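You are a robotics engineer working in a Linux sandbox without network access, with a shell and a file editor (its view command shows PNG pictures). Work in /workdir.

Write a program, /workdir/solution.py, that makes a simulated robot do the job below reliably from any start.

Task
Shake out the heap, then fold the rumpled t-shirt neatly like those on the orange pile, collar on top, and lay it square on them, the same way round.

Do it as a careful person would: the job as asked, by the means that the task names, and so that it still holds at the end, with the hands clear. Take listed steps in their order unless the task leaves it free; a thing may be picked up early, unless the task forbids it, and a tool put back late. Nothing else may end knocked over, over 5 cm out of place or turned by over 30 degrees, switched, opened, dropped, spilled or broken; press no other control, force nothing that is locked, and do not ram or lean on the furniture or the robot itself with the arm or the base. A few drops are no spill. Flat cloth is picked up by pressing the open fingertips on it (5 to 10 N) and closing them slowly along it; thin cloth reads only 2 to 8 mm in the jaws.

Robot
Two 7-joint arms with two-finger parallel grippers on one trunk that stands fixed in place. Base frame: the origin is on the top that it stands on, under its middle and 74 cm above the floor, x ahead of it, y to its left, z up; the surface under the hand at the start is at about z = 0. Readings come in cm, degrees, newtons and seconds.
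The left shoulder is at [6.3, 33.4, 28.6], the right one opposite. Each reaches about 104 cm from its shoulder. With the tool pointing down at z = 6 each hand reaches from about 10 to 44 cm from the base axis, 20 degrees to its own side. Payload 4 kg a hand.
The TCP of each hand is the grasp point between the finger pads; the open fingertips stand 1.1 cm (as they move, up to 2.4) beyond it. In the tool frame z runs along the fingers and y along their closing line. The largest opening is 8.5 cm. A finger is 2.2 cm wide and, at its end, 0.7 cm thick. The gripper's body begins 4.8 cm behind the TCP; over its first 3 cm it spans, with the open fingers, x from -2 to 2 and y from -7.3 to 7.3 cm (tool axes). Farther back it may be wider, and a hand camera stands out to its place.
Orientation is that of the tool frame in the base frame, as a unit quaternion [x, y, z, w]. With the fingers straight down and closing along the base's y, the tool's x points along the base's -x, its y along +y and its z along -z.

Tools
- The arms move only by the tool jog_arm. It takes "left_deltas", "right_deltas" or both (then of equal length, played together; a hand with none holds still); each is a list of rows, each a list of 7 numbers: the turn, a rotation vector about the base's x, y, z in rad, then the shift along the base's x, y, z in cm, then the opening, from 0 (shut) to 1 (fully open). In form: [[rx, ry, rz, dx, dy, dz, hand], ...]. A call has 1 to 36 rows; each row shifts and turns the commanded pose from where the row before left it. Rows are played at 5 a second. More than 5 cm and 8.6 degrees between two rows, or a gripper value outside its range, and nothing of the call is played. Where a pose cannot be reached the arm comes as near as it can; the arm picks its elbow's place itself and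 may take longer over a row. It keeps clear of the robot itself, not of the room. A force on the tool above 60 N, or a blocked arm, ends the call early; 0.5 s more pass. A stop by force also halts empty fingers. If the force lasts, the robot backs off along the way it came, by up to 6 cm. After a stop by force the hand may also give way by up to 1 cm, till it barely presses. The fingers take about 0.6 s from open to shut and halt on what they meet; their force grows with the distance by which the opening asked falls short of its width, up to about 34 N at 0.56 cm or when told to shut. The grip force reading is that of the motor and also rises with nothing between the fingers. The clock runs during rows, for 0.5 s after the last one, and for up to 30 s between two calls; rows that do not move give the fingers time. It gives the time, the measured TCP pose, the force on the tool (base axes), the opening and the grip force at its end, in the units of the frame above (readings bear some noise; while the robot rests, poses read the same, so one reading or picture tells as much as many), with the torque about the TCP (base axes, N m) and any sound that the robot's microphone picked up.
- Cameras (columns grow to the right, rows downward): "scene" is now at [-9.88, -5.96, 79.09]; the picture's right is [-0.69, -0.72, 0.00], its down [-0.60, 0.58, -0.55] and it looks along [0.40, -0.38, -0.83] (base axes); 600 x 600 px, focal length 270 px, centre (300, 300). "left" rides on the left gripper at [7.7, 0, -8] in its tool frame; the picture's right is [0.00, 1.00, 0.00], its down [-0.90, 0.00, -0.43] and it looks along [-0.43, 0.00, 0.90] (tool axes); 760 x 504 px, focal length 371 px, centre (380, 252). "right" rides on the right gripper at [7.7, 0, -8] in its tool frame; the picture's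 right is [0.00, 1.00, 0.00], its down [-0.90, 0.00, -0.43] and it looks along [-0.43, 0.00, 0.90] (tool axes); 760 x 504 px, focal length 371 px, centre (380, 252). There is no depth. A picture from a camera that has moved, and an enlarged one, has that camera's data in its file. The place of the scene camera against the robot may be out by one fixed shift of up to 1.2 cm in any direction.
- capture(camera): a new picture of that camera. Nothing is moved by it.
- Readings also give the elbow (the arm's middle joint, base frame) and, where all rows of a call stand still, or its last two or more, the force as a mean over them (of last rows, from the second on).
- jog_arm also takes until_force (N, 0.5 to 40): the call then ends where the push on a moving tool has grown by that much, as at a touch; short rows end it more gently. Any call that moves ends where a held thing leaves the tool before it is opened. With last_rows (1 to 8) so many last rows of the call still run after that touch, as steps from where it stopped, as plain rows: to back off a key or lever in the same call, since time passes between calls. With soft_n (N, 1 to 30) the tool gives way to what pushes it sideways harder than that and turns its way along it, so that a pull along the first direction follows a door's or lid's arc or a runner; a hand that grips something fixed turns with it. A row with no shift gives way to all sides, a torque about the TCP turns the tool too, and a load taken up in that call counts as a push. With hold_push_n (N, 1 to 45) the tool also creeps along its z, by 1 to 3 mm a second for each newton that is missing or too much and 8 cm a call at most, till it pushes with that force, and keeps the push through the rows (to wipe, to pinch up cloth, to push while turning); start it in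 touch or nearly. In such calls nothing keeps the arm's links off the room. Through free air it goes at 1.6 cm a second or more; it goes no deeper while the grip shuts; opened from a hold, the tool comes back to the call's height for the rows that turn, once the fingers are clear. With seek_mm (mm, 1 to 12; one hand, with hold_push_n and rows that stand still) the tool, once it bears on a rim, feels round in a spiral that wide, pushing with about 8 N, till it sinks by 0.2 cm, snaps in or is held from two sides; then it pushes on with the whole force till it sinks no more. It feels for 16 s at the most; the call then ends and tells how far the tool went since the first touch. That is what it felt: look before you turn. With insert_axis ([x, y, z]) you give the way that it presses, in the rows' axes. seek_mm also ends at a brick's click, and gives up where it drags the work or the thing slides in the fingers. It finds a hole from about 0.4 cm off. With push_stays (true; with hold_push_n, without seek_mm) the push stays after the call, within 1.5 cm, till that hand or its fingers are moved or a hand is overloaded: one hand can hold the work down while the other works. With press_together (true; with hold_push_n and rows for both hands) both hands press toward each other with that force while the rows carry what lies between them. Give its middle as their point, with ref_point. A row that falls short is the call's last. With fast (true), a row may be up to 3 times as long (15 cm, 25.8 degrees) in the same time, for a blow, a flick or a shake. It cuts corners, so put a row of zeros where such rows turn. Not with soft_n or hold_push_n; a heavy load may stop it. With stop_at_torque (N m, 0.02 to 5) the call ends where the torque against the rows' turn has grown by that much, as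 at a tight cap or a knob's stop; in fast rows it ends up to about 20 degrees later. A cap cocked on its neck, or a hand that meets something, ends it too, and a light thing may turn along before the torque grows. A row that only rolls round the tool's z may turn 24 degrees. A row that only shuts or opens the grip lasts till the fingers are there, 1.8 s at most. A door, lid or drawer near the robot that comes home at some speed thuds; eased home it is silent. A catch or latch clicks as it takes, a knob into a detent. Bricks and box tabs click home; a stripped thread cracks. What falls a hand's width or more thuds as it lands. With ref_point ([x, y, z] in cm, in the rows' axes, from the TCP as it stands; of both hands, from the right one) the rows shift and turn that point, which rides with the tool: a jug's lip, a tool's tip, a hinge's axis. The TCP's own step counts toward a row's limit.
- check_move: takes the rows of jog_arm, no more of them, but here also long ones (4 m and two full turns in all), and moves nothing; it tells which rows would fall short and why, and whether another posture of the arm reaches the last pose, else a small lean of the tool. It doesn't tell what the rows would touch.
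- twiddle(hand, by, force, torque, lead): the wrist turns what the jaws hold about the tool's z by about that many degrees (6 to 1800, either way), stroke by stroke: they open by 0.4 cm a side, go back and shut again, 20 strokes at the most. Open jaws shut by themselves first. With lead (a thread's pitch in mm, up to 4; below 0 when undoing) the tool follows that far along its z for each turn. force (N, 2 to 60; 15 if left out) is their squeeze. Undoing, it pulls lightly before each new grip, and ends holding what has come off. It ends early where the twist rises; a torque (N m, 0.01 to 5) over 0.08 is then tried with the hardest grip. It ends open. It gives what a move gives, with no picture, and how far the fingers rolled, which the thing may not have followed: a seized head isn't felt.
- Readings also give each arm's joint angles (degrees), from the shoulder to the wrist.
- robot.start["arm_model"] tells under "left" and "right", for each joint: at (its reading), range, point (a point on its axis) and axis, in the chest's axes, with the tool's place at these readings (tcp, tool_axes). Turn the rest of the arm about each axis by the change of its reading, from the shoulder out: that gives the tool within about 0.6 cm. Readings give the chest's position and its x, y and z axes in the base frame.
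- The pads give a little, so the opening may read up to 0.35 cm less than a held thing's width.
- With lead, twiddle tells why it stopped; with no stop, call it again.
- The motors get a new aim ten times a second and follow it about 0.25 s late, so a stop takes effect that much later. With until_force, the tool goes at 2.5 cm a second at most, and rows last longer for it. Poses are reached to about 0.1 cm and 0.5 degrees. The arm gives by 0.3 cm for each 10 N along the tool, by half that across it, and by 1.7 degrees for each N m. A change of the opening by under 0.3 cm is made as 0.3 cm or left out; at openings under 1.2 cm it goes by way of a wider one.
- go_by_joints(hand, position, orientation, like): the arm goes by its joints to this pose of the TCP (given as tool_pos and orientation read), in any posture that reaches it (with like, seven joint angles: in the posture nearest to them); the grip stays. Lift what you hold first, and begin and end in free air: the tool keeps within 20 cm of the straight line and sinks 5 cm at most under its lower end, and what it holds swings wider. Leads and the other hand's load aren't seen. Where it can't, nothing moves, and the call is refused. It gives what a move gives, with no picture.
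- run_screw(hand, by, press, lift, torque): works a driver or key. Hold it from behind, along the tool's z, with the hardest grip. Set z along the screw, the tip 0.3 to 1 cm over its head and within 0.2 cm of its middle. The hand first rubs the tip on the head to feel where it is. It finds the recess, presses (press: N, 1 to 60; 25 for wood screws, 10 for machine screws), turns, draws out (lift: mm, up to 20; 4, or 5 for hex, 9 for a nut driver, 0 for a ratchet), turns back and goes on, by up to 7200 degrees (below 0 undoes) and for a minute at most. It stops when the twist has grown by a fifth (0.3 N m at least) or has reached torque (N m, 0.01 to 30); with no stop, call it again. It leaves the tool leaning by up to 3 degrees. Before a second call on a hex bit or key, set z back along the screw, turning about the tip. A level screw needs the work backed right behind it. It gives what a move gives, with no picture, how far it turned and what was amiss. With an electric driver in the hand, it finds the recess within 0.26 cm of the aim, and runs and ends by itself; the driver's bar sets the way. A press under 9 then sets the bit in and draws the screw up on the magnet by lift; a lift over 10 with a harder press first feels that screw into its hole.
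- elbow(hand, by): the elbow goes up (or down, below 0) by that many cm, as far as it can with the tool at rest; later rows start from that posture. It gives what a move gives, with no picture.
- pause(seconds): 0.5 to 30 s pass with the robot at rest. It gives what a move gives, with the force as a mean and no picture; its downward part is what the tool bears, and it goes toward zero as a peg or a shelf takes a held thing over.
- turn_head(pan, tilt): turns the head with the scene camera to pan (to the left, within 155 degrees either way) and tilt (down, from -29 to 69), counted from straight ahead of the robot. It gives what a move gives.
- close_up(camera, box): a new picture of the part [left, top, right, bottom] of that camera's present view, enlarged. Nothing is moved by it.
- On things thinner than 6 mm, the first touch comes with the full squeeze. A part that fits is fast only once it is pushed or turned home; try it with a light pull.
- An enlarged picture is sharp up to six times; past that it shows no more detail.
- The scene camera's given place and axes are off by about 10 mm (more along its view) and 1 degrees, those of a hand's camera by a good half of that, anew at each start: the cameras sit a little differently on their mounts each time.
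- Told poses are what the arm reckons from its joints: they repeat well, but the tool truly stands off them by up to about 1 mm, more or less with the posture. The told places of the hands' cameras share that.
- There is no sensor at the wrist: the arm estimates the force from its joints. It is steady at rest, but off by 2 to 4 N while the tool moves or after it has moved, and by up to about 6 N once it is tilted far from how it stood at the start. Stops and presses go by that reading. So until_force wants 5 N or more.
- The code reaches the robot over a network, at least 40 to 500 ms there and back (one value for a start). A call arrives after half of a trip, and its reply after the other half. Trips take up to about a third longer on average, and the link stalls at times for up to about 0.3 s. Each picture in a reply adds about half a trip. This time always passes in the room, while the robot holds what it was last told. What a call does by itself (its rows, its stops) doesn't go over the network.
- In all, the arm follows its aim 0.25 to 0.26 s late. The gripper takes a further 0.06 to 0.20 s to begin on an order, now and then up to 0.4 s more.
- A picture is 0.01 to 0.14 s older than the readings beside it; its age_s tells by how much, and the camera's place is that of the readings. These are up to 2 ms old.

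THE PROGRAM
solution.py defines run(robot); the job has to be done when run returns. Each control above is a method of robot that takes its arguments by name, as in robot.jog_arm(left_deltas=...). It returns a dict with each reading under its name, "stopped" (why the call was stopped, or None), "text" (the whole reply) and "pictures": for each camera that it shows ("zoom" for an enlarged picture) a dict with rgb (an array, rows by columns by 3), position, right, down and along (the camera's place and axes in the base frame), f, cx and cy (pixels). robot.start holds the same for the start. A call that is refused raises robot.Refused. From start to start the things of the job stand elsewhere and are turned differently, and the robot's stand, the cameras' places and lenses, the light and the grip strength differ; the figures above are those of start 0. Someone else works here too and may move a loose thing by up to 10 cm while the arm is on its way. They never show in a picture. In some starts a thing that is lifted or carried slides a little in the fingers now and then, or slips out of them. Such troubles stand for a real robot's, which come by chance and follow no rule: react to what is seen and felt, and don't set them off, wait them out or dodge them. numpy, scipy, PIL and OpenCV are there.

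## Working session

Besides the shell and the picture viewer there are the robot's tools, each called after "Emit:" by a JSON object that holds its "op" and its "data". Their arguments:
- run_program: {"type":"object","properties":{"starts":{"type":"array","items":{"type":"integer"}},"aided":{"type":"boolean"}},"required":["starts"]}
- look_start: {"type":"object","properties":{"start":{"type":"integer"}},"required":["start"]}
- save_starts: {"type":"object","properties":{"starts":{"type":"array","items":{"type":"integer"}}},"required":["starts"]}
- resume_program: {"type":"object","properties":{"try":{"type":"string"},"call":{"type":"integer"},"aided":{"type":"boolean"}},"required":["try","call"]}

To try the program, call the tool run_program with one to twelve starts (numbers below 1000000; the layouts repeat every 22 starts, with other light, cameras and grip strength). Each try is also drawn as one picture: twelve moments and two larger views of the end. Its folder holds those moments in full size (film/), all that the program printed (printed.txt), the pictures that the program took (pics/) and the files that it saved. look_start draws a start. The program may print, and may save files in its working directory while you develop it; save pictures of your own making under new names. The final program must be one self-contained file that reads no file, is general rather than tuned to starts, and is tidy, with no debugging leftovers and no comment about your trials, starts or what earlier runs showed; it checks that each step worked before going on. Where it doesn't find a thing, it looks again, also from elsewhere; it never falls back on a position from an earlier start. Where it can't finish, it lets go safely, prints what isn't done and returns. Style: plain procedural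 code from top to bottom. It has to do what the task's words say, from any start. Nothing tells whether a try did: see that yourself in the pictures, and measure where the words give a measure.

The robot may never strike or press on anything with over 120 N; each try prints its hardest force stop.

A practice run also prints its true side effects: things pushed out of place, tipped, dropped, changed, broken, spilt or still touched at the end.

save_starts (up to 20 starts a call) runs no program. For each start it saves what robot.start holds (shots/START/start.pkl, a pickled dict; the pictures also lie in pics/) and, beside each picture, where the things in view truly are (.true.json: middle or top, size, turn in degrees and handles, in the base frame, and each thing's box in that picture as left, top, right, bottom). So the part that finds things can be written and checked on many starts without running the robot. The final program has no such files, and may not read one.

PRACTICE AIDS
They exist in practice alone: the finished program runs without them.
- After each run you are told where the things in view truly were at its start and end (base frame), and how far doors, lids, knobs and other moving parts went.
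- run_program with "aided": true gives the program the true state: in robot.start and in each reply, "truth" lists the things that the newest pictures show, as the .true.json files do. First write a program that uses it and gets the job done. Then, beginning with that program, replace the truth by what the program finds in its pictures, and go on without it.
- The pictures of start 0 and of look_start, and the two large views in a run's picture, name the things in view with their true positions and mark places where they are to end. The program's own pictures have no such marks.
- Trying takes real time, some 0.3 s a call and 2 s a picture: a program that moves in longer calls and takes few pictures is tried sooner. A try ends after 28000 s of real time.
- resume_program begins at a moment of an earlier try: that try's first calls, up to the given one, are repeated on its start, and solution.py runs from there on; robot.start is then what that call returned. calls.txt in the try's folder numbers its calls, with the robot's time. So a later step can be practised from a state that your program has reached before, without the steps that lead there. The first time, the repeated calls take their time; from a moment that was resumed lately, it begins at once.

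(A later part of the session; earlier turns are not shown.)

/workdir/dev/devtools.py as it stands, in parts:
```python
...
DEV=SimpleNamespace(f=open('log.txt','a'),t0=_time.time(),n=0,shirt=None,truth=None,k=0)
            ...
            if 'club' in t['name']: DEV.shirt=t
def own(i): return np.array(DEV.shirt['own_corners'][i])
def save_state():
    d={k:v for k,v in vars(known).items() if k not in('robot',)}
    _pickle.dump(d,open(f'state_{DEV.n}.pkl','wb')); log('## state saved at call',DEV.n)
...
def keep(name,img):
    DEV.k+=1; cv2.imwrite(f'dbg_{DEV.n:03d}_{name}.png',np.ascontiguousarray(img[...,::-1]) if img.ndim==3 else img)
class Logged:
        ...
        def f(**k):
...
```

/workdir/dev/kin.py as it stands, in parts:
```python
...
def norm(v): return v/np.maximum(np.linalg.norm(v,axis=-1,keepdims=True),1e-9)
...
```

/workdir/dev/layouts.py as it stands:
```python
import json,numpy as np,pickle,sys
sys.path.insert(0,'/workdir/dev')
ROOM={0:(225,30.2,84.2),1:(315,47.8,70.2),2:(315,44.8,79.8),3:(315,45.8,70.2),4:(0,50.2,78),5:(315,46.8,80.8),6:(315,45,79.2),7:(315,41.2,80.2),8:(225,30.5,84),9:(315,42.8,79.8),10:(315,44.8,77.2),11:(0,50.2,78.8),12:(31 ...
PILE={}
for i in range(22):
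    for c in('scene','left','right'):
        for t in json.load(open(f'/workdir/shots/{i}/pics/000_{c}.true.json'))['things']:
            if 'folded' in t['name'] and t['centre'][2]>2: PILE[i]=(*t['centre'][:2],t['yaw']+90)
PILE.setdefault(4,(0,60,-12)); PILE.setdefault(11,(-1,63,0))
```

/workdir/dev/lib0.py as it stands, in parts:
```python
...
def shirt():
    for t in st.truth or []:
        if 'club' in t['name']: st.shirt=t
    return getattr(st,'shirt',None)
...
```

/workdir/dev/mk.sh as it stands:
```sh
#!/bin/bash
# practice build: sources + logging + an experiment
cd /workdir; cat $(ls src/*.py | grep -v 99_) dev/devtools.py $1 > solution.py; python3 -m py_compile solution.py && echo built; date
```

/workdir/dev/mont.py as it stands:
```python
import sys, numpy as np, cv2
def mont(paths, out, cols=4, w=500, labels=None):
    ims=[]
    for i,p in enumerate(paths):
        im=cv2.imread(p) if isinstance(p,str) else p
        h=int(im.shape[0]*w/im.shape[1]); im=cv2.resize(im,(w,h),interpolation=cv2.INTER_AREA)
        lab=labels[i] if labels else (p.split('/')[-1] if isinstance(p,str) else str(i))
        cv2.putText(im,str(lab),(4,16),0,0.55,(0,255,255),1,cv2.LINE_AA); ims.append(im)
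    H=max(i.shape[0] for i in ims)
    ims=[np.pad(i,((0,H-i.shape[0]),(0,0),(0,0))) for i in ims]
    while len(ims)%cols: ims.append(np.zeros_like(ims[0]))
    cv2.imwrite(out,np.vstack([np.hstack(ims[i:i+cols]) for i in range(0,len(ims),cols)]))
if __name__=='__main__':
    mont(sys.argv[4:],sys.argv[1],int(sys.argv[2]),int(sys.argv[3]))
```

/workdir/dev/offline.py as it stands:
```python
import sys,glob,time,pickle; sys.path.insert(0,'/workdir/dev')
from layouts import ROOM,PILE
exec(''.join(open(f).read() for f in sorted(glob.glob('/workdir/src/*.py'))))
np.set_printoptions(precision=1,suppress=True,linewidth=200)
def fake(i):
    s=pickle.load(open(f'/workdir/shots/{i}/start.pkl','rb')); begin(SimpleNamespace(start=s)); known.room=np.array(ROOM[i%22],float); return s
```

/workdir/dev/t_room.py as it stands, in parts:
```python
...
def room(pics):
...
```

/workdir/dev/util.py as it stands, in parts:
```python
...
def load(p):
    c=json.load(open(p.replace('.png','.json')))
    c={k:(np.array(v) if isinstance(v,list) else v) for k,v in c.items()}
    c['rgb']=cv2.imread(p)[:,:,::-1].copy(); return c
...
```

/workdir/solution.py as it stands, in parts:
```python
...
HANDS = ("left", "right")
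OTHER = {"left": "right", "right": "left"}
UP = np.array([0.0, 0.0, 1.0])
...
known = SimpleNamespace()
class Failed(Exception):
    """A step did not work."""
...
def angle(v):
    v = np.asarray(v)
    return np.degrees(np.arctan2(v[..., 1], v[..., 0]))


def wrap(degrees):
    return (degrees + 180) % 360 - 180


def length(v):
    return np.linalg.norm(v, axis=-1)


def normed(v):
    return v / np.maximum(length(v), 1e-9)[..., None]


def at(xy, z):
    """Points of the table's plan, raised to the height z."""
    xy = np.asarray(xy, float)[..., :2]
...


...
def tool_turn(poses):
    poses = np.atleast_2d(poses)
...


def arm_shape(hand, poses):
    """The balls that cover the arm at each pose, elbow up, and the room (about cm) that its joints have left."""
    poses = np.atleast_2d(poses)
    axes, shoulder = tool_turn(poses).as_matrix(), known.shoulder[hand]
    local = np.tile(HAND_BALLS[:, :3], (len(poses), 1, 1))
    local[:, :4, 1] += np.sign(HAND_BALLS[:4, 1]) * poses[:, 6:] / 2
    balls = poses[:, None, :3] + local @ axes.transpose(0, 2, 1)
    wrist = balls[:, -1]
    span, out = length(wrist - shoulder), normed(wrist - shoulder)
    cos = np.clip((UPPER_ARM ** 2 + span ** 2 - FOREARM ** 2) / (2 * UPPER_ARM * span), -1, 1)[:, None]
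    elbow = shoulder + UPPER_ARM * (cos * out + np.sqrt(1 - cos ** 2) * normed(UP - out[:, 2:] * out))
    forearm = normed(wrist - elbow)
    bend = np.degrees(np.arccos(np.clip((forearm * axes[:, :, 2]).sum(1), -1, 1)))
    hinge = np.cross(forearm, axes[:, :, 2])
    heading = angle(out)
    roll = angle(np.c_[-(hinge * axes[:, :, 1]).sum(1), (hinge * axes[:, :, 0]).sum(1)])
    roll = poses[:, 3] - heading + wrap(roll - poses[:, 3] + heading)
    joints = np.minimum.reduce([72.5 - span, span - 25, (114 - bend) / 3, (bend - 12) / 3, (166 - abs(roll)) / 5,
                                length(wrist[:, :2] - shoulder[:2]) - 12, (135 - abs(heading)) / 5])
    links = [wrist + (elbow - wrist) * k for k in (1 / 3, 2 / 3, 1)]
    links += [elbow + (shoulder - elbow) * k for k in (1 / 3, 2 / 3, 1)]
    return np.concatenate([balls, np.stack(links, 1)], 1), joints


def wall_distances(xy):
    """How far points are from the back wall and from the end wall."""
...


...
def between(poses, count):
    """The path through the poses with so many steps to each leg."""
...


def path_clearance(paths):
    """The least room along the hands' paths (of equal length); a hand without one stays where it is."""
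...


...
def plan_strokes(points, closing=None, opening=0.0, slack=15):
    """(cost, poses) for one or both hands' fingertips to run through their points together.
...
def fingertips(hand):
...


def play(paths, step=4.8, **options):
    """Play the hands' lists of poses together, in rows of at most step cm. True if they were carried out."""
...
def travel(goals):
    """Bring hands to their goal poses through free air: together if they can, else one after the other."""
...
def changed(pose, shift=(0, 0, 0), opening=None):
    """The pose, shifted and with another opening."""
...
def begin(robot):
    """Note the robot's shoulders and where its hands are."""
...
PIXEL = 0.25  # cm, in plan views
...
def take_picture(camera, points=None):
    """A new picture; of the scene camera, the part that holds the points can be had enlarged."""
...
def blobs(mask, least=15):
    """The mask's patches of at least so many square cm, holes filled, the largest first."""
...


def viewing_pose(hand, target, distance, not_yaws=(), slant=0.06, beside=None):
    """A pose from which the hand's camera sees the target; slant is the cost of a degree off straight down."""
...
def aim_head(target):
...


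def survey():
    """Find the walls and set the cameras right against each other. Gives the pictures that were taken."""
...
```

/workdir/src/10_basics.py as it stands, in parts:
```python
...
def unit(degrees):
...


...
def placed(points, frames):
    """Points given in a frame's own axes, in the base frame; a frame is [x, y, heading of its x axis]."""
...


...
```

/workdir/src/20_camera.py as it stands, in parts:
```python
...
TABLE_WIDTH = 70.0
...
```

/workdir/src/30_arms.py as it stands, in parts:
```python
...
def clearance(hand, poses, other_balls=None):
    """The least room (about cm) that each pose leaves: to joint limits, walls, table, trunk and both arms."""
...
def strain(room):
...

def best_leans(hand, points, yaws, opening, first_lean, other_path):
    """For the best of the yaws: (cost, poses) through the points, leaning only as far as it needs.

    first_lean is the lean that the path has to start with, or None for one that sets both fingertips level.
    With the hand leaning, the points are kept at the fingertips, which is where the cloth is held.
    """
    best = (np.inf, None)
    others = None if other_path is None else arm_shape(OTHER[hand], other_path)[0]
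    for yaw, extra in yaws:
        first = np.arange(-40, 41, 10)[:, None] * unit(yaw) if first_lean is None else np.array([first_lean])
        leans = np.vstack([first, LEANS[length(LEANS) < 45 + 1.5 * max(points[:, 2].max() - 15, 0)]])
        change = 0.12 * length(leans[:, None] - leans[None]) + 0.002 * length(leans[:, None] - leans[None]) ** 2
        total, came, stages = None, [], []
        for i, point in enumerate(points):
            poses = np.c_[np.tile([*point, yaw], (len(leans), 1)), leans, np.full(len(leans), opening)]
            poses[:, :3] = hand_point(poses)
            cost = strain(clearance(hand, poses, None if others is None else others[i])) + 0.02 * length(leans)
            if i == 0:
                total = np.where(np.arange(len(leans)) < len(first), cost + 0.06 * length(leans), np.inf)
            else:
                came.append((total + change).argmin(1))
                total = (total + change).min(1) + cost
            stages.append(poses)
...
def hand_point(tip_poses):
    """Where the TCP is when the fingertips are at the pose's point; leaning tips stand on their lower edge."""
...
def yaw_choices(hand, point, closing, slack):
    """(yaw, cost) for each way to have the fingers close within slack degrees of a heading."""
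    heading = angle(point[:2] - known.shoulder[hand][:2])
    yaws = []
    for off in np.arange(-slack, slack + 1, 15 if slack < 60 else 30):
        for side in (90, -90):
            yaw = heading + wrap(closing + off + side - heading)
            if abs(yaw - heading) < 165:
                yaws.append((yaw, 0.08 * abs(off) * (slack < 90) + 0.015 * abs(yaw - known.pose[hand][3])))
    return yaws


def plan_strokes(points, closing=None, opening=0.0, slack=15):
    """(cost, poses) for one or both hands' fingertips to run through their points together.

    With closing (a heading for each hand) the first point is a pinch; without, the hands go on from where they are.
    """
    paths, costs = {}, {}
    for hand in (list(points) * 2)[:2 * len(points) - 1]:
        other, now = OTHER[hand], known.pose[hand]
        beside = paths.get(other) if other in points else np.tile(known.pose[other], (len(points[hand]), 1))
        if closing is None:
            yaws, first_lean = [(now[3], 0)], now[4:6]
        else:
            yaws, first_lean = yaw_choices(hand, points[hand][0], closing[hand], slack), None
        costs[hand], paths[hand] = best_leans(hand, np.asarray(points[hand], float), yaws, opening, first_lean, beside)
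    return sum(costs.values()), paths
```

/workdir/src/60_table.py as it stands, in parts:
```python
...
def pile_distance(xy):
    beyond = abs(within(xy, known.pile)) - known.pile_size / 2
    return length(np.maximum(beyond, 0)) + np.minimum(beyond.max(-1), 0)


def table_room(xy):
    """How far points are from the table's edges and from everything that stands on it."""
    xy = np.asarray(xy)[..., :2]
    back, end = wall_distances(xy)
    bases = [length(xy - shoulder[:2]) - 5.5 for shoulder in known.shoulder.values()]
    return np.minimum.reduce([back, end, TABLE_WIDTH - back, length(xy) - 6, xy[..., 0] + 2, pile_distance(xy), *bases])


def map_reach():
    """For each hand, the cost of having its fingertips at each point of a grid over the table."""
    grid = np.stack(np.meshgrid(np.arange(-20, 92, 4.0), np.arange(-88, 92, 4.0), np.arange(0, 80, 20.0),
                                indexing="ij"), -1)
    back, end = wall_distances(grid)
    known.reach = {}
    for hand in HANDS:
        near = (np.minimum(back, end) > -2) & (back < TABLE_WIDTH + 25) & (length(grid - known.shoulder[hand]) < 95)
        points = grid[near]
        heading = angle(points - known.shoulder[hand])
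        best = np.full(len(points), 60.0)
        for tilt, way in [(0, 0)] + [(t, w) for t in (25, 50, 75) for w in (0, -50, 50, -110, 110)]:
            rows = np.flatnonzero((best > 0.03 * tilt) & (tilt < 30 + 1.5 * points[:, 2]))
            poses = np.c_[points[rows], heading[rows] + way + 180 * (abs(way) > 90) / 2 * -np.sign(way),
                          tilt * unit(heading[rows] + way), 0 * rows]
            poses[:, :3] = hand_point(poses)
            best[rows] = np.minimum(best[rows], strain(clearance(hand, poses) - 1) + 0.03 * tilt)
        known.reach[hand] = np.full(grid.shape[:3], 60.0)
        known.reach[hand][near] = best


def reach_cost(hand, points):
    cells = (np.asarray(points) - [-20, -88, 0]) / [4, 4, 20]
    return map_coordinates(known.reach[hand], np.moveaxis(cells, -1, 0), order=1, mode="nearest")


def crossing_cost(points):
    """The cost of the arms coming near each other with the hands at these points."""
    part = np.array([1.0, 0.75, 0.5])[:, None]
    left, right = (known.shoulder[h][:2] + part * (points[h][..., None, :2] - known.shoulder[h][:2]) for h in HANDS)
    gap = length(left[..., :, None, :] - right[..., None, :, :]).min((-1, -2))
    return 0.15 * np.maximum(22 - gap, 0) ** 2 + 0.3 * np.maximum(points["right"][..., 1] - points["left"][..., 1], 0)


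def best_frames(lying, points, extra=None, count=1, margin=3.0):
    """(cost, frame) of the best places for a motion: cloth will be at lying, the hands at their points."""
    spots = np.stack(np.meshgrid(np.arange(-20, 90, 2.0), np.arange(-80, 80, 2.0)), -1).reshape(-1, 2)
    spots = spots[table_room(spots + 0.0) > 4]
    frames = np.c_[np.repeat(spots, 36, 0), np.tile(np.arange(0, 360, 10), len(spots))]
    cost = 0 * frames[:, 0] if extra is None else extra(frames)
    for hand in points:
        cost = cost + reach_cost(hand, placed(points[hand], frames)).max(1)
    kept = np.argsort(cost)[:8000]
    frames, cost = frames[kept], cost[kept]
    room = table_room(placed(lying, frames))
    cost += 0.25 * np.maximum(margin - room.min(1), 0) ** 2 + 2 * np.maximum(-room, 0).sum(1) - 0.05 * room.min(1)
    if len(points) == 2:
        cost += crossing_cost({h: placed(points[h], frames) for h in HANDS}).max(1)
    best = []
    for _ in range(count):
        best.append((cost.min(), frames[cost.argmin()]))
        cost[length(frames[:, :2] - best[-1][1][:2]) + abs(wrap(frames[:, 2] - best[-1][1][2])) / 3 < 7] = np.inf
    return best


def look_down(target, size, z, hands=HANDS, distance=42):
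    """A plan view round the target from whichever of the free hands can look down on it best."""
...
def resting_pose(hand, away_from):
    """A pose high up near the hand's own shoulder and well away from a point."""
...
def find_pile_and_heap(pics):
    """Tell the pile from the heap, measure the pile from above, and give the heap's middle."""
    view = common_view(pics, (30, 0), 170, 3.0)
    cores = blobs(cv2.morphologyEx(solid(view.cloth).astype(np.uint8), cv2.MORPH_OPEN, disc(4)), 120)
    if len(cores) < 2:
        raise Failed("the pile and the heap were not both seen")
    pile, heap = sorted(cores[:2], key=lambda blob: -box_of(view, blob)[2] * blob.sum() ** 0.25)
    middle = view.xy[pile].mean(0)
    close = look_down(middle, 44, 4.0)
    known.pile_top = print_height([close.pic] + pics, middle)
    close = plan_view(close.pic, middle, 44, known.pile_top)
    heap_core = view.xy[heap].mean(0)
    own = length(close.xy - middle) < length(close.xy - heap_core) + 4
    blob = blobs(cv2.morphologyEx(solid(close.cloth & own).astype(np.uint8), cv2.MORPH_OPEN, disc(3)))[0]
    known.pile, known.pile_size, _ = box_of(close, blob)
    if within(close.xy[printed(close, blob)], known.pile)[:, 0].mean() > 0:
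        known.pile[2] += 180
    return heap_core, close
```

View /workdir/view/a.png

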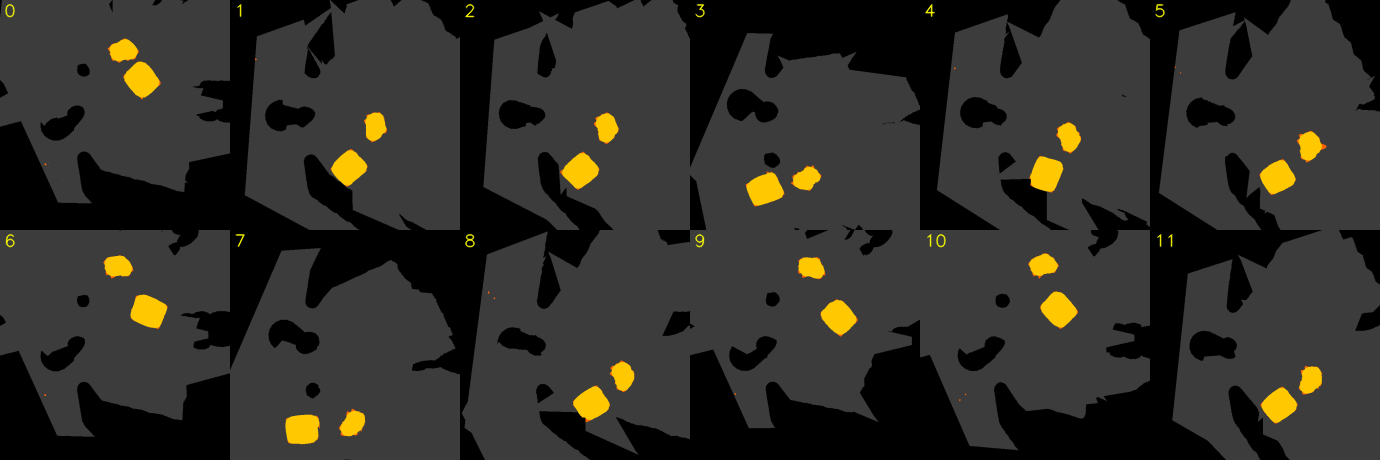

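```bash
cd /workdir; cat > src/70_grips.py <<'E'
# ---------------------------------------------------------------- gripping cloth

PINCH_OPENING = 3.5
INSET = 1.8  # cm from the cloth's edge to the middle of a pinch


def holds(hand):
    return known.pose[hand][6] == 0 and known.reading[hand + "_width"] > 0.1


def check_holds(hands):
    if not all(holds(hand) for hand in hands):
        raise Failed("the shirt slipped from the fingers")


def pinch(poses):
    """Press the open fingertips on the cloth at the hands' poses and close them slowly along it."""
    travel({h: changed(poses[h], 7 * UP, PINCH_OPENING) for h in poses})
    play({h: [changed(poses[h], 0.5 * UP, PINCH_OPENING)] for h in poses})
    openings = PINCH_OPENING * np.array([1, 1, 1, 1, 0.8, 0.6, 0.4, 0.2, 0])
    play({h: [changed(known.pose[h], opening=w) for w in openings] for h in poses}, hold_push_n=8)
    check_holds(poses)


def carry(points, step=4.8, **options):
    """Move the holding hands' fingertips through their points."""
    paths = plan_strokes({h: np.vstack([fingertips(h), points[h]]) for h in points})[1]
    paths = {h: changed(path, opening=0) for h, path in paths.items()}
    if path_clearance(paths) < -0.5:
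        log('LOW CLEARANCE',path_clearance(paths))
    done = play({h: path[1:] for h, path in paths.items()}, step, **options)
    check_holds(points)
    return done


def line(start, end, spacing=9.0):
    """Points from start (left out) to end."""
    return between([start, end], int(np.ceil(length(np.subtract(end, start)) / spacing)))


def ways(goals, spacing=9.0):
    """For each hand, as many points from its fingertips through its goals."""
    legs = {h: np.vstack([fingertips(h), goals[h]]) for h in goals}
    counts = np.ceil(np.max([length(np.diff(leg, axis=0)) for leg in legs.values()], 0) / spacing + 1e-6).astype(int)
    return {h: np.vstack([between(leg[i:i + 2], n) for i, n in enumerate(counts)]) for h, leg in legs.items()}


def release(hands, rise=7.0):
    """Open the fingers and take them up and out of the cloth."""
    opened = {h: changed(known.pose[h], opening=PINCH_OPENING) for h in hands}
    back = {h: -tool_turn(opened[h]).apply(UP)[0] for h in hands}
    play({h: [opened[h], opened[h], changed(opened[h], rise * normed(back[h] + 0.3 * UP))] for h in hands})


def shake(hands, times=2):
    """Shake the hanging shirt with quick strokes down and up."""
    play({h: [changed(known.pose[h], -drop * UP) for drop in (11, 11, 0, 0) * times] for h in hands}, 14, fast=True)
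    check_holds(hands)


E
cat > src/80_opening.py <<'E'
# ---------------------------------------------------------------- opening the heap out

def shirt_view(view):
    """The largest patch of cloth in the plan view that is not the pile."""
    found = blobs(view.cloth & (pile_distance(view.xy) > 1.5) & (np.minimum(*wall_distances(view.xy)) > -8))
    if not found:
        raise Failed("the shirt was not seen")
    return found[0]


def take_heap(heap):
    """Take the top of the heap in the hand that reaches it best, deeper each time that the fingers shut on nothing."""
    hand = min(HANDS, key=lambda h: reach_cost(h, at([heap, heap], [5, 40])).sum() + 0.02 * length(heap - known.shoulder[h][:2]))
    if length(known.pose[OTHER[hand]][:2] - heap) < 35:
        travel({OTHER[hand]: resting_pose(OTHER[hand], at(heap, 0))})
    pose = plan_strokes({hand: at([heap] * 3, [0, 20, 40])}, {hand: 0}, 4.5, 90)[1][hand][0]
    travel({hand: changed(pose, 16 * UP)})
    for z in (6.5, 3):
        play({hand: [changed(pose, z * UP), changed(pose, z * UP, 0)]})
        if holds(hand):
            return hand
    pinch({hand: pose})
    return hand


def trail(hand, high, low, tail):
    """Lift the shirt high and shake it, then draw it down and along so that its lowest tip lies on the table."""
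    run, now = high - low, fingertips(hand)
    own = np.array([[0, 0, high], [run / 2, 0, (high + low) / 2], [run, 0, low]])
    lying = np.array([[x, y] for x in np.linspace(-3, run + 4, 6) for y in (-7, 7)])
    frame = best_frames(lying, {hand: own, OTHER[hand]: np.tile([run - tail, 0, 0], (3, 1))},
                        lambda frames: 0.02 * length(frames[:, :2] - now[:2]))[0][1]
    own = placed(own, frame)
    log('trail frame',frame)
    if not known.pose[OTHER[hand]][6] or length(known.pose[OTHER[hand]][:2] - own[0, :2]) < 60:
        travel({OTHER[hand]: resting_pose(OTHER[hand], (own[0] + now) / 2)})
    carry(ways({hand: [at(now + 0.3 * (own[0] - now), max(now[2], 0.6 * high)), own[0]]}))
    shake([hand], 1)
    carry(ways({hand: own[1:]}))
    return placed([[run - tail, 0]], frame)[0]


def inside(view, blob, corner):
    """The point at which to pinch a corner of the patch, and the heading from the corner into the cloth."""
    points = view.xy[blob]
    inward = normed(points[length(points - corner) < 5].mean(0) - corner)
    return corner + INSET * inward, angle(inward)


def take_tip(hand, expected):
    """Pinch the tip of the tail that trails from the other hand."""
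    holder = fingertips(OTHER[hand])[:2]
    view = look_down(expected, 70, 0.5, [hand], 38)
    blob = shirt_view(view)
    points = view.xy[blob]
    tip = points[np.argmax(points @ normed(expected - holder))]
    point, closing = inside(view, blob, tip)
    dbg(view,'tip',blob,[tip,point,holder]); log('tip',tip,point,closing)
    pinch({hand: plan_strokes({hand: at([point] * 3, [0, 15, 30])}, {hand: closing}, PINCH_OPENING, 30)[1][hand][0]})


def stretch():
    """Draw the hands apart until the cloth between them is taut. Gives how far apart they are."""
    for _ in range(3):
        tips = {h: fingertips(h) for h in HANDS}
        out = {h: normed(tips[h] - tips[OTHER[h]]) for h in HANDS}
        before = sum(known.reading[h + "_force"] @ out[h] for h in HANDS) / 2
        stopped = not carry({h: [tips[h] + 5 * out[h]] for h in HANDS}, until_force=6)
        pull = before - sum(known.reading[h + "_force"] @ out[h] for h in HANDS) / 2
        log('stretch',stopped,pull,length(fingertips("left") - fingertips("right")))
        if stopped:
            break
    return length(fingertips("left") - fingertips("right"))


def heading_of_hold():
    return angle(fingertips("left") - fingertips("right"))


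def lay_down_frames(span, drop, lying, sides=(1, -1)):
    """(cost, frame, side) of the best place to lay down what hangs by drop between the hands.

    The frame's x runs from the right hand to the left; the hands end on it, and the cloth lies toward side * y.
    """
    options = []
    for side in sides:
        points = {h: np.array([[x, side * drop, drop + 3], [x, side * drop / 2, drop / 2], [x, 0, 1]])
                  for h, x in (("left", span / 2), ("right", -span / 2))}
        shift = np.array([0, side * drop / 2])
        cost, frame = best_frames(lying * [1, side] - shift, {h: points[h] - at(shift, 0) for h in HANDS},
                                  lambda frames: 0.01 * abs(wrap(frames[:, 2] - heading_of_hold())))[0]
        options.append((cost, np.r_[placed([-shift], frame)[0], frame[2]], side))
    return min(options, key=lambda option: option[0])


def lay_out(span, drop, lying, sides=(1, -1)):
    """Hang the shirt taut between the hands, shake it, and lay it down with its lowest edge first."""
    cost, frame, side = lay_down_frames(span, drop, lying, sides)
    log('lay frame',cost,frame,side)
    sign = {"left": 1, "right": -1}

    def spots(span, places):
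        return {h: placed([[sign[h] * span / 2, side * y, z] for y, z in places], frame) for h in HANDS}

    top = spots(span - 8, [(drop, drop + 4)])
    carry(ways({h: [at(fingertips(h) + 0.2 * (top[h][0] - fingertips(h)), max(fingertips(h)[2], 0.6 * drop)), top[h][0]] for h in HANDS}))
    span = stretch() - 1.5
    carry(spots(span, [(drop, drop + 4)]))
    shake(HANDS)
    snap('hang')
    carry(ways(spots(span, [(drop - 1, drop), (2, 4), (0, 0.8)])))
    release(HANDS)
    return frame, side, span


E
cat >> dev/devtools.py <<'E'
def dbg(view,name,blob=None,pts=(),lines=()):
    im=view.rgb.copy(); im[~view.seen]//=2
    px=lambda p: tuple(np.round((np.asarray(p)[:2]-view.xy[0,0])/PIXEL).astype(int).tolist())
    if blob is not None: cv2.drawContours(im,cv2.findContours(blob.astype(np.uint8),cv2.RETR_EXTERNAL,cv2.CHAIN_APPROX_NONE)[0],-1,(255,255,0),1)
    for l in lines: cv2.polylines(im,[np.array([px(p) for p in l])],True,(0,255,0),1)
    for p in pts: cv2.circle(im,px(p),2,(0,255,0),-1)
    if DEV.shirt:
        for i,c in enumerate(DEV.shirt['own_corners']+[DEV.shirt['neck']]): cv2.circle(im,px(c),2,(0,0,255),-1); cv2.putText(im,'0123N'[i],px(c),0,0.4,(0,255,255),1)
    keep(name,np.rot90(im[::-1],1))
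    _pickle.dump((dict(view.pic),view.xy[len(view.xy)//2,len(view.xy)//2],len(view.xy)*PIXEL,view.z,DEV.shirt,{k:getattr(known,k,None) for k in('room','pile','pile_size','pile_top','pose','shoulder')}),open(f'view_{DEV.n:03d}_{name}.pkl','wb'))
def snap(name,r=38):
    m=(fingertips('left')+fingertips('right'))/2; m[2]=max(m[2]-18,0)
    keep(name,take_picture('scene',m+r*np.array([known.scene['right'],-known.scene['right']]))['rgb'])
def start_no(): return int(_os.getcwd().split('start')[-1].split('_')[0])
def guarded(f):
    def g(robot):
        try: f(robot)
        except Exception: log(_tb.format_exc()); print(_tb.format_exc()[-300:])
    return g
E
cat > dev/e2.py <<'E'
@guarded
def run(robot):
    begin(Logged(robot))
    shots=survey(); log('room',known.room)
    heap=None
    map_reach()
    heap,close=find_pile_and_heap([p for _,p in shots]); log('pile',known.pile,known.pile_size,known.pile_top,'heap',heap); dbg(close,'pile')
    hand=take_heap(heap)
    tip=trail(hand,42,8,28)
    take_tip(OTHER[hand],tip); release([hand]); hand=OTHER[hand]
    tip=trail(hand,60,26,31)
    take_tip(OTHER[hand],tip); save_state()
    aim_head(at((fingertips('left')+fingertips('right'))/2,10))
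    frame,side,span=lay_out(53,33,np.array([[-28,0],[28,0],[-14,0],[14,0],[0,0],[-10,33],[10,33],[0,33],[-22,17],[22,17.]]))
    view=look_down(placed([[0,side*15]],frame)[0],80,0.5); blob=shirt_view(view); dbg(view,'diag',blob); save_state()
    ends=placed([[-span/2,0],[span/2,0]],frame)
    held=[int(np.argmin([length(own(i)[:2]-e) for i in range(4)])) for e in ends]; log('held',held)
    s1=max(held); h2=min(held); s2=5-s1
    pair=(s1,s2) if start_no()%2 else (h2,s2)
    pts=[inside(view,blob,own(i)[:2])[0] for i in pair]; closing=angle(pts[0]-pts[1])+90
    opts=[plan_strokes({h:at([p]*2,[0,20]) for h,p in zip(HANDS,o)},{h:closing for h in HANDS},PINCH_OPENING,30) for o in (pts,pts[::-1])]
    k=int(opts[1][0]<opts[0][0]); log('pair',pair,k,[o[0] for o in opts])
    pinch({h:opts[k][1][h][0] for h in HANDS})
    if start_no()%2: frame,side,span=lay_out(47,38,np.array([[-25,0],[25,0],[-12,-8],[12,-8],[0,0],[-16.5,37],[16.5,37],[0,37],[-17,20],[17,20.]]))
    else: frame,side,span=lay_out(36,44,np.array([[-22,0],[22,0],[0,0],[-22,20],[22,20],[-22,40],[22,40],[0,44.]]))
    view=look_down(placed([[0,side*19]],frame)[0],80,0.5); blob=shirt_view(view); dbg(view,'flat',blob); save_state()
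E
dev/mk.sh dev/e2.py; cat > dev/fakebot.py <<'E'
# kinematic stand-in for catching plain bugs before a real try
import sys,pickle,os,numpy as np
from scipy.spatial.transform import Rotation as R
class Bot:
    Refused=RuntimeError
    def __init__(s,i):
        s.start=pickle.load(open(f'/workdir/shots/{i}/start.pkl','rb')); s.r={k:v for k,v in s.start.items() if k!='pictures'}
    def jog_arm(s,**k):
        r=s.r=dict(s.r); r['stopped']='force' if 'until_force' in k else None; r['text']=''
        for h in('left','right'):
            for row in k.get(h+'_deltas',[]):
                lim=3 if k.get('fast') else 1
                assert np.linalg.norm(row[3:6])<=5*lim and np.degrees(np.linalg.norm(row[:3]))<=8.6*lim,row
                r[h+'_tool_pos']=list(np.add(r[h+'_tool_pos'],row[3:6])); r[h+'_orientation']=list((R.from_rotvec(row[:3])*R.from_quat(r[h+'_orientation'])).as_quat()); r[h+'_width']=max(row[6]*8.5,0.25)
        r['time']=round(r['time']+0.5+0.2*len(k.get('left_deltas',k.get('right_deltas',[]))),1)
        return r
E
cat > dev/t_dry.py <<'E'
import os,sys; os.makedirs('/tmp/dry_start1',exist_ok=True); os.chdir('/tmp/dry_start1'); sys.path.insert(0,'/workdir/dev')
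exec(open('/workdir/solution.py').read())
from fakebot import Bot
from layouts import *
import json,time
def log(*a):
    if not str(a[0]).startswith(('[','  ')): print('   ',*a)
def snap(*a): pass
for i in map(int,sys.argv[1:]):
    b=Bot(i); begin(b); _,known.room,_=pickle.load(open(f'/workdir/runs/008_start{i}/shots.pkl','rb')); known.pile=np.array(PILE[i],float); known.pile_size=np.array([25,22.]); map_reach()
    if i==4: known.pile=np.array([0.1,54.8,-22])
    heap=[np.array(t['centre'][:2]) for t in json.load(open(f'/workdir/shots/{i}/pics/000_scene.true.json'))['things'] if 'club' in t['name']][0]
    def take_tip(hand,expected):
        travel({hand:viewing_pose(hand,at(expected,0),38)})
        pinch({hand: plan_strokes({hand: at([expected] * 3, [0, 15, 30])}, {hand: angle(expected-fingertips(OTHER[hand])[:2])}, PINCH_OPENING, 30)[1][hand][0]})
    print(i); t=time.time()
    try:
        hand=take_heap(heap); tip=trail(hand,42,8,28); take_tip(OTHER[hand],tip); release([hand]); hand=OTHER[hand]
        tip=trail(hand,60,26,31); take_tip(OTHER[hand],tip)
        frame,side,span=lay_out(53,33,np.array([[-28,0],[28,0],[-14,0],[14,0],[0,0],[-10,33],[10,33],[0,33],[-22,17],[22,17.]]))
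    except Failed: print(_tb.format_exc()[-600:])
    print('    cpu',round(time.time()-t,1),'sim',b.r['time'])
E
python3 dev/t_dry.py 1 0 4 7 13 14
```

```text
built
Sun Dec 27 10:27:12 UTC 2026
1
    trail frame [ 52.   8. 180.]
    trail frame [ 52.  12. 210.]
    lay frame 32.38418250654674 [42.3 -2.2 60. ] 1
    stretch True 0.0 54.99999999999999
    cpu 1.1 sim 52.0
0
    trail frame [ 44.   0. 200.]
    trail frame [ 40.   2. 210.]
    lay frame 24.23297584055983 [ 23.8 -14.9 100. ] -1
    stretch True 0.0 55.0
    cpu 1.1 sim 49.1
4
    trail frame [ 38.  32. 230.]
    trail frame [32.  0. 90.]
<module>
    tip=trail(hand,60,26,31); take_tip(OTHER[hand],tip)
                              ~~~~~~~~^^^^^^^^^^^^^^^^^
  File "/workdir/dev/t_dry.py", line 15, in take_tip
    pinch({hand: plan_strokes({hand: at([expected] * 3, [0, 15, 30])}, {hand: angle(expected-fingertips(OTHER[hand])[:2])}, PINCH_OPENING, 30)[1][hand][0]})
    ~~~~~^^^^^^^^^^^^^^^^^^^^^^^^^^^^^^^^^^^^^^^^^^^^^^^^^^^^^^^^^^^^^^^^^^^^^^^^^^^^^^^^^^^^^^^^^^^^^^^^^^^^^^^^^^^^^^^^^^^^^^^^^^^^^^^^^^^^^^^^^^^^^^^^^^^
  File "<string>", line 737, in pinch
  File "<string>", line 425, in travel
Failed: no clear way for the hands

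    cpu 0.9 sim 36.2
7
    trail frame [ 54.  18. 210.]
Traceback (most recent call last):
  File "/workdir/dev/t_dry.py", line 18, in <module>
    hand=take_heap(heap); tip=trail(hand,42,8,28); take_tip(OTHER[hand],tip); release([hand]); hand=OTHER[hand]
                                                   ~~~~~~~~^^^^^^^^^^^^^^^^^
  File "/workdir/dev/t_dry.py", line 14, in take_tip
    travel({hand:viewing_pose(hand,at(expected,0),38)})
    ~~~~~~^^^^^^^^^^^^^^^^^^^^^^^^^^^^^^^^^^^^^^^^^^^^^
  File "<string>", line 425, in travel
Failed: no clear way for the hands

    cpu 0.4 sim 13.1
13
    trail frame [ 54.  18. 210.]
    trail frame [ 52.  12. 180.]
    lay frame 9.060659976962071 [50.6  7.4 50. ] 1
    stretch True 0.0 54.99999999999999
    cpu 1.1 sim 51.0
14
    trail frame [ 40. -44. 120.]
    trail frame [ 42.   0. 210.]
    lay frame 14.61336644177685 [ 40.6 -25.4 130. ] 1
    stretch True 0.0 55.0
    cpu 1.1 sim 55.9
```

```bash
cd /workdir; sed -i 's/cost += crossing_cost({h: placed(points\[h\], frames) for h in HANDS}).max(1)/cost += crossing_cost({h: placed(points[h], frames)[:, -1] for h in HANDS})/' src/60_table.py
cat > dev/t_reach.py <<'E'
exec(open('/workdir/dev/offline.py').read())
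from mont import mont
ims=[];labs=[]
for i in (1,13,0,4):
    fake(i); _,known.room,_=pickle.load(open(f'/workdir/runs/008_start{i}/shots.pkl','rb')); known.pile=np.array(PILE[i],float); known.pile_size=np.array([25,22.]); map_reach()
    X,Y=np.meshgrid(np.arange(90,-20,-0.5),np.arange(80,-80,-0.5),indexing='ij'); xy=np.stack([X,Y],-1)
    for z in (1,40,60):
        im=np.zeros(X.shape+(3,),np.uint8)
        im[...,2]=255*np.clip(1-reach_cost('left',at(xy,z))/8,0,1); im[...,1]=255*np.clip(1-reach_cost('right',at(xy,z))/8,0,1); im[...,0]=200*(table_room(xy)>0)
        ims.append(im); labs.append(f'{i} z{z}')
mont(ims,'view/a.png',3,320,labs)
E
python3 dev/t_reach.py
```

```text
(no output)
```

View /workdir/view/a.png

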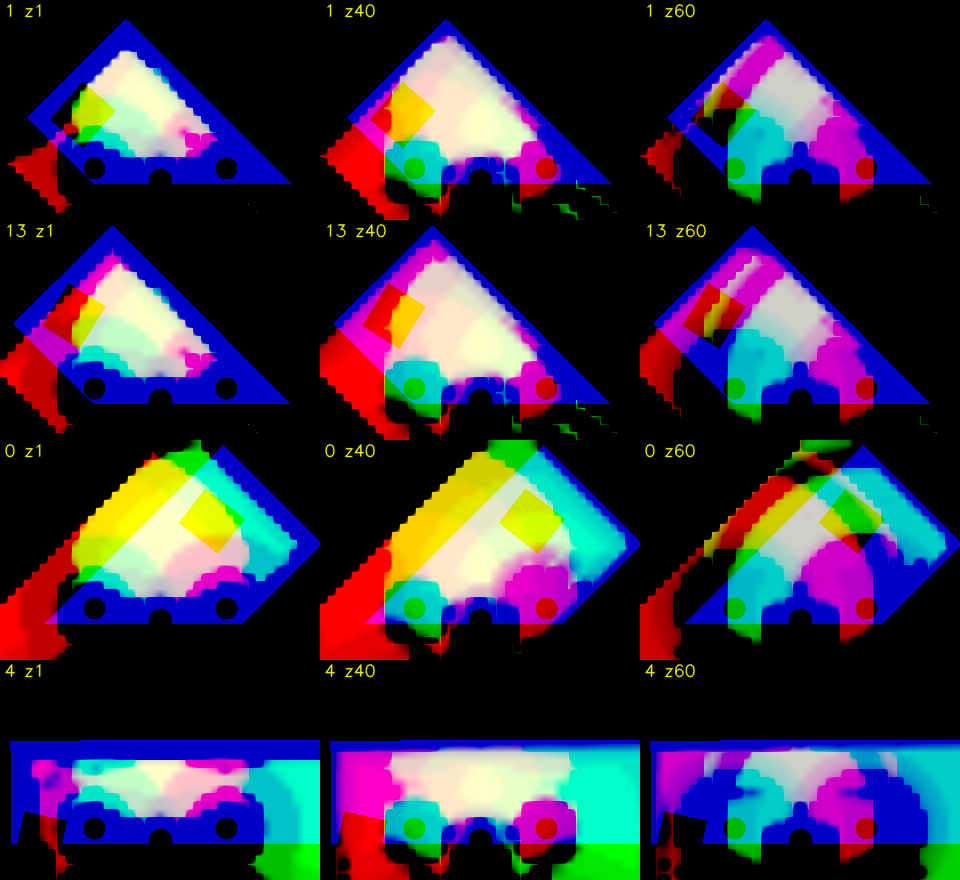

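```bash
cd /workdir; python3 - <<'E'
s=open('src/60_table.py').read()
old=s[s.index("def map_reach"):s.index("def crossing_cost")]
new='''def map_reach():
    """For each hand, the most room that it can have with its fingertips at each point of a grid over the table."""
    grid = np.stack(np.meshgrid(np.arange(-20, 92, 4.0), np.arange(-88, 92, 4.0), np.arange(0, 80, 20.0),
                                indexing="ij"), -1)
    back, end = wall_distances(grid)
    known.reach = {}
    for hand in HANDS:
        near = (np.minimum(back, end) > -3) & (back < TABLE_WIDTH + 15) & (length(grid - known.shoulder[hand]) < 95)
        points = grid[near]
        heading = angle(points - known.shoulder[hand])
        best = np.full(len(points), -6.0)
        for tilt, way in [(0, 0)] + [(t, w) for t in (25, 50, 75) for w in (0, -50, 50, -100, 100, 180)]:
            for roll in (0, -70, 70, -140, 140):
                rows = np.flatnonzero((best < 4 - 0.025 * tilt) & (tilt < 30 + 1.5 * points[:, 2]))
                poses = np.c_[points[rows], heading[rows] + roll, tilt * unit(heading[rows] + way), 0 * rows]
                poses[:, :3] = hand_point(poses)
                best[rows] = np.maximum(best[rows], np.minimum(clearance(hand, poses), 4.5) - 0.025 * tilt)
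        known.reach[hand] = np.full(grid.shape[:3], -6.0)
        known.reach[hand][near] = best


def reach_cost(hand, points):
    cells = (np.asarray(points) - [-20, -88, 0]) / [4, 4, 20]
    return strain(map_coordinates(known.reach[hand], np.moveaxis(cells, -1, 0), order=1, mode="nearest") - 0.5)


'''
s=s.replace(old,new); open('src/60_table.py','w').write(s)
E
time python3 dev/t_reach.py; dev/mk.sh dev/e2.py; python3 dev/t_dry.py 1 0 4 7 13 14
```

```text
built
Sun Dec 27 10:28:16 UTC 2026
1
    trail frame [ 50.   6. 170.]
    trail frame [ 44.   6. 220.]
    lay frame 3.9656759863327995 [46.3 -2.2 60. ] 1
    stretch True 0.0 54.99999999999999
    cpu 0.6 sim 51.2
0
    trail frame [ 42.   2. 230.]
    trail frame [ 40.  -4. 140.]
    lay frame 9.239331535649438 [ 40.6  12.6 130. ] 1
    stretch True 0.0 54.99999999999999
    cpu 0.6 sim 51.7
4
    trail frame [32. 14. 90.]
    trail frame [ 30.  20. 270.]
    lay frame 0.6377135572844059 [ 11.5 -40.   90. ] -1
    stretch True 0.0 55.0
    cpu 0.8 sim 51.5
7
    trail frame [ 54.  18. 180.]
    trail frame [ 48.  14. 220.]
    lay frame 2.7588968135330685 [50.6  7.4 50. ] 1
    stretch True 0.0 54.99999999999999
    cpu 0.6 sim 51.2
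13
    trail frame [ 54.  12. 170.]
    trail frame [ 42.  10. 230.]
    lay frame 1.1951691241668418 [54.6  3.4 50. ] 1
    stretch True 0.0 55.0
    cpu 0.7 sim 50.8
14
    trail frame [ 26.   2. 270.]
    trail frame [ 32. -10. 120.]
    lay frame 6.699541972480276 [ 40.6 -25.4 130. ] 1
    LOW CLEARANCE -0.551731641907684
    stretch True 0.0 55.0
    cpu 1.0 sim 55.1
real	0m10.801s
user	0m10.651s
sys	0m0.244s
```

View /workdir/view/a.png

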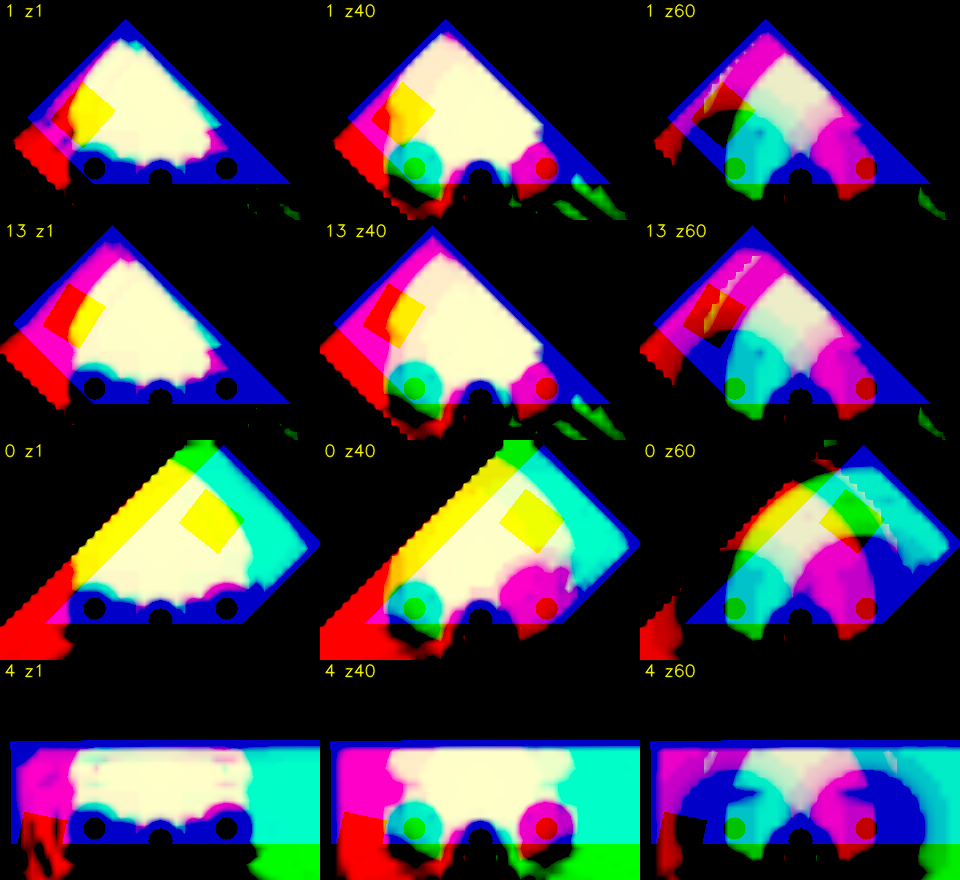

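```bash
cd /workdir; python3 - <<'E'
s=open('src/30_arms.py').read()
s=s.replace('''        first = np.arange(-40, 41, 10)[:, None] * unit(yaw) if''','''        first = np.arange(-40, 41, 10)[:, None] * unit(yaw[0]) if''')
s=s.replace("np.tile([*point, yaw], (len(leans), 1))","np.tile([*point, yaw[i]], (len(leans), 1))")
s=s.replace("yaws.append((yaw, 0.08 * abs(off) * (slack < 90) + 0.015 * abs(yaw - known.pose[hand][3])))","yaws.append((yaw, 0.08 * abs(off) * (slack < 90) + 0.015 * abs(yaw - heading)))")
old=s[s.index("def plan_strokes"):]
new='''def plan_strokes(points, closing=None, opening=0.0, slack=15, turn=0.0):
    """(cost, poses) for one or both hands' fingertips to run through their points together, turning by about turn.

    With closing (a heading for each hand) the first point is a pinch; without, the hands go on from where they are.
    """
    paths, costs = {}, {}
    for hand in (list(points) * 2)[:2 * len(points) - 1]:
        other, now, part = OTHER[hand], known.pose[hand], np.linspace(0, 1, len(points[hand]))
        beside = paths.get(other) if other in points else np.tile(known.pose[other], (len(part), 1))
        if closing is None:
            offs = sorted(range(-slack, slack + 1, 30 if slack > 15 else 15), key=abs)
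            yaws, first_lean = [(now[3] + (turn + off) * part, 0.06 * abs(off)) for off in offs], now[4:6]
        else:
            yaws = [(yaw + turn * part, cost) for yaw, cost in yaw_choices(hand, points[hand][0], closing[hand], slack)]
            first_lean = None
        costs[hand], paths[hand] = best_leans(hand, np.asarray(points[hand], float), yaws, opening, first_lean, beside)
    return sum(costs.values()), paths


'''
s=s.replace(old,new)
s=s.replace('''    for yaw, extra in yaws:
''','''    for yaw, extra in sorted(yaws, key=lambda option: option[1]):
        if extra > best[0]:
            break
''')
open('src/30_arms.py','w').write(s)
s=open('src/70_grips.py').read()
s=s.replace('def carry(points, step=4.8, **options):','def carry(points, step=4.8, turn=0.0, slack=0, **options):')
s=s.replace('for h in points})[1]','for h in points}, slack=slack, turn=turn)[1]')
open('src/70_grips.py','w').write(s)
s=open('src/60_table.py').read()
s=s.replace("return np.minimum.reduce([back, end, TABLE_WIDTH - back, length(xy) - 6, xy[..., 0] + 2, pile_distance(xy), *bases])",
"return np.minimum.reduce([back, end, TABLE_WIDTH - back, known.room[2] + 32 - end, length(xy) - 6, xy[..., 0] + 2,\n                              pile_distance(xy), *bases])")
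s=s.replace('''def best_frames(''','''def covered(outline):
    """Points a few cm apart that cover the polygon."""
    outline = np.array(outline, float)
    rim = np.vstack([between([a, b], int(length(b - a) / 6) + 1) for a, b in zip(outline, np.roll(outline, -1, 0))])
    return np.vstack([rim, (rim[::2] + rim.mean(0)) / 2, [rim.mean(0)]])


def best_frames(''')
s=s.replace("room = table_room(placed(lying, frames))","room = table_room(placed(covered(lying), frames))")
s=s.replace("2 * np.maximum(-room, 0).sum(1)","np.maximum(-room, 0).sum(1)")
open('src/60_table.py','w').write(s)
s=open('src/80_opening.py').read()
s=s.replace("lying = np.array([[x, y] for x in np.linspace(-3, run + 4, 6) for y in (-7, 7)])","lying = [[-3, -5], [run + 4, -8], [run + 4, 8], [-3, 5]]")
s=s.replace("max(now[2], 0.6 * high)), own[0]]}))","max(now[2], 0.6 * high)), own[0]]}), slack=120)")
s=s.replace("carry(ways({hand: own[1:]}))","carry(ways({hand: own[1:]}), slack=30)")
s=s.replace("top[h][0]] for h in HANDS}))","top[h][0]] for h in HANDS}),\n          turn=wrap(frame[2] - heading_of_hold()), slack=90)")
s=s.replace("(0, 0.8)])))","(0, 0.8)])), slack=30)")
open('src/80_opening.py','w').write(s)
for f in('dev/e2.py','dev/t_dry.py'):
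    s=open(f).read()
    s=s.replace("[[-28,0],[28,0],[-14,0],[14,0],[0,0],[-10,33],[10,33],[0,33],[-22,17],[22,17.]]","[[-28,0],[28,0],[22,17],[10,33],[-10,33],[-22,17.]]")
    s=s.replace("[[-25,0],[25,0],[-12,-8],[12,-8],[0,0],[-16.5,37],[16.5,37],[0,37],[-17,20],[17,20.]]","[[-25,0],[-12,-8],[12,-8],[25,0],[17,12],[16.5,37],[-16.5,37],[-17,12.]]")
    s=s.replace("[[-22,0],[22,0],[0,0],[-22,20],[22,20],[-22,40],[22,40],[0,44.]]","[[-21,0],[21,0],[22,40],[-22,40.]]")
    open(f,'w').write(s)
E
dev/mk.sh dev/e2.py; python3 dev/t_dry.py 1 0 4 7 13 14 6 3 11 20 8
```

```text
built
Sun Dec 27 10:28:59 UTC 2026
1
    trail frame [ 52.   6. 170.]
    trail frame [ 46.   6. 220.]
    lay frame 4.884407277759092 [42.3 -6.2 60. ] 1
    stretch True 0.0 54.99999999999999
    cpu 1.3 sim 52.2
0
    trail frame [ 42.   2. 230.]
    trail frame [ 40.  -4. 140.]
    lay frame 12.925648091868936 [ 40.6  12.6 130. ] 1
    stretch True 0.0 54.99999999999999
    cpu 1.3 sim 51.7
4
    trail frame [ 38.  30. 100.]
    trail frame [ 32.  24. 260.]
    lay frame 3.997893823057338 [11.5 22.  90. ] -1
    stretch True 0.0 54.99999999999999
    cpu 1.8 sim 51.9
7
    trail frame [ 54.  18. 180.]
    trail frame [ 50.  16. 220.]
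    lay frame 7.748232867428925 [48.6  1.4 40. ] 1
    stretch True 0.0 54.99999999999999
    cpu 1.3 sim 52.6
13
    trail frame [ 56.  12. 170.]
    trail frame [ 50.  10. 220.]
    lay frame 3.9205256029175852 [42.3 -4.2 60. ] 1
    stretch True 0.0 55.00000000000001
    cpu 1.1 sim 52.2
14
    trail frame [ 42.   2. 230.]
    trail frame [ 40.  -4. 140.]
    lay frame 7.480305010169198 [ 42.6 -25.4 130. ] 1
    LOW CLEARANCE -2.2774406698236405
    LOW CLEARANCE -0.8042042214423546
    stretch True 0.0 54.99999999999999
    cpu 1.3 sim 55.1
6
    trail frame [ 50.  14. 180.]
    trail frame [ 44.  14. 230.]
    lay frame 3.551960398321796 [46.3 -2.2 60. ] 1
    stretch True 0.0 55.00000000000001
    cpu 1.1 sim 52.2
3
    trail frame [ 52.   8. 170.]
    trail frame [ 48.   8. 220.]
    lay frame 4.213206251114022 [42.3 -4.2 60. ] 1
    stretch True 0.0 55.00000000000001
    cpu 1.4 sim 51.6
11
    trail frame [ 38.  34. 110.]
    trail frame [ 32.  28. 260.]
    lay frame 2.941856624718688 [11.5 36.  90. ] -1
    stretch True 0.0 55.0
    cpu 1.2 sim 51.1
20
    trail frame [ 54.  12. 170.]
    trail frame [ 50.  12. 220.]
    lay frame 3.9288144001147143 [42.3 -4.2 60. ] 1
    stretch True 0.0 55.00000000000001
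    cpu 1.2 sim 51.3
8
    trail frame [ 26.   2. 270.]
    trail frame [ 32. -12. 120.]
    lay frame 8.914291836572044 [ 15.8  -6.9 100. ] -1
    stretch True 0.0 55.0
    cpu 1.5 sim 53.9
```

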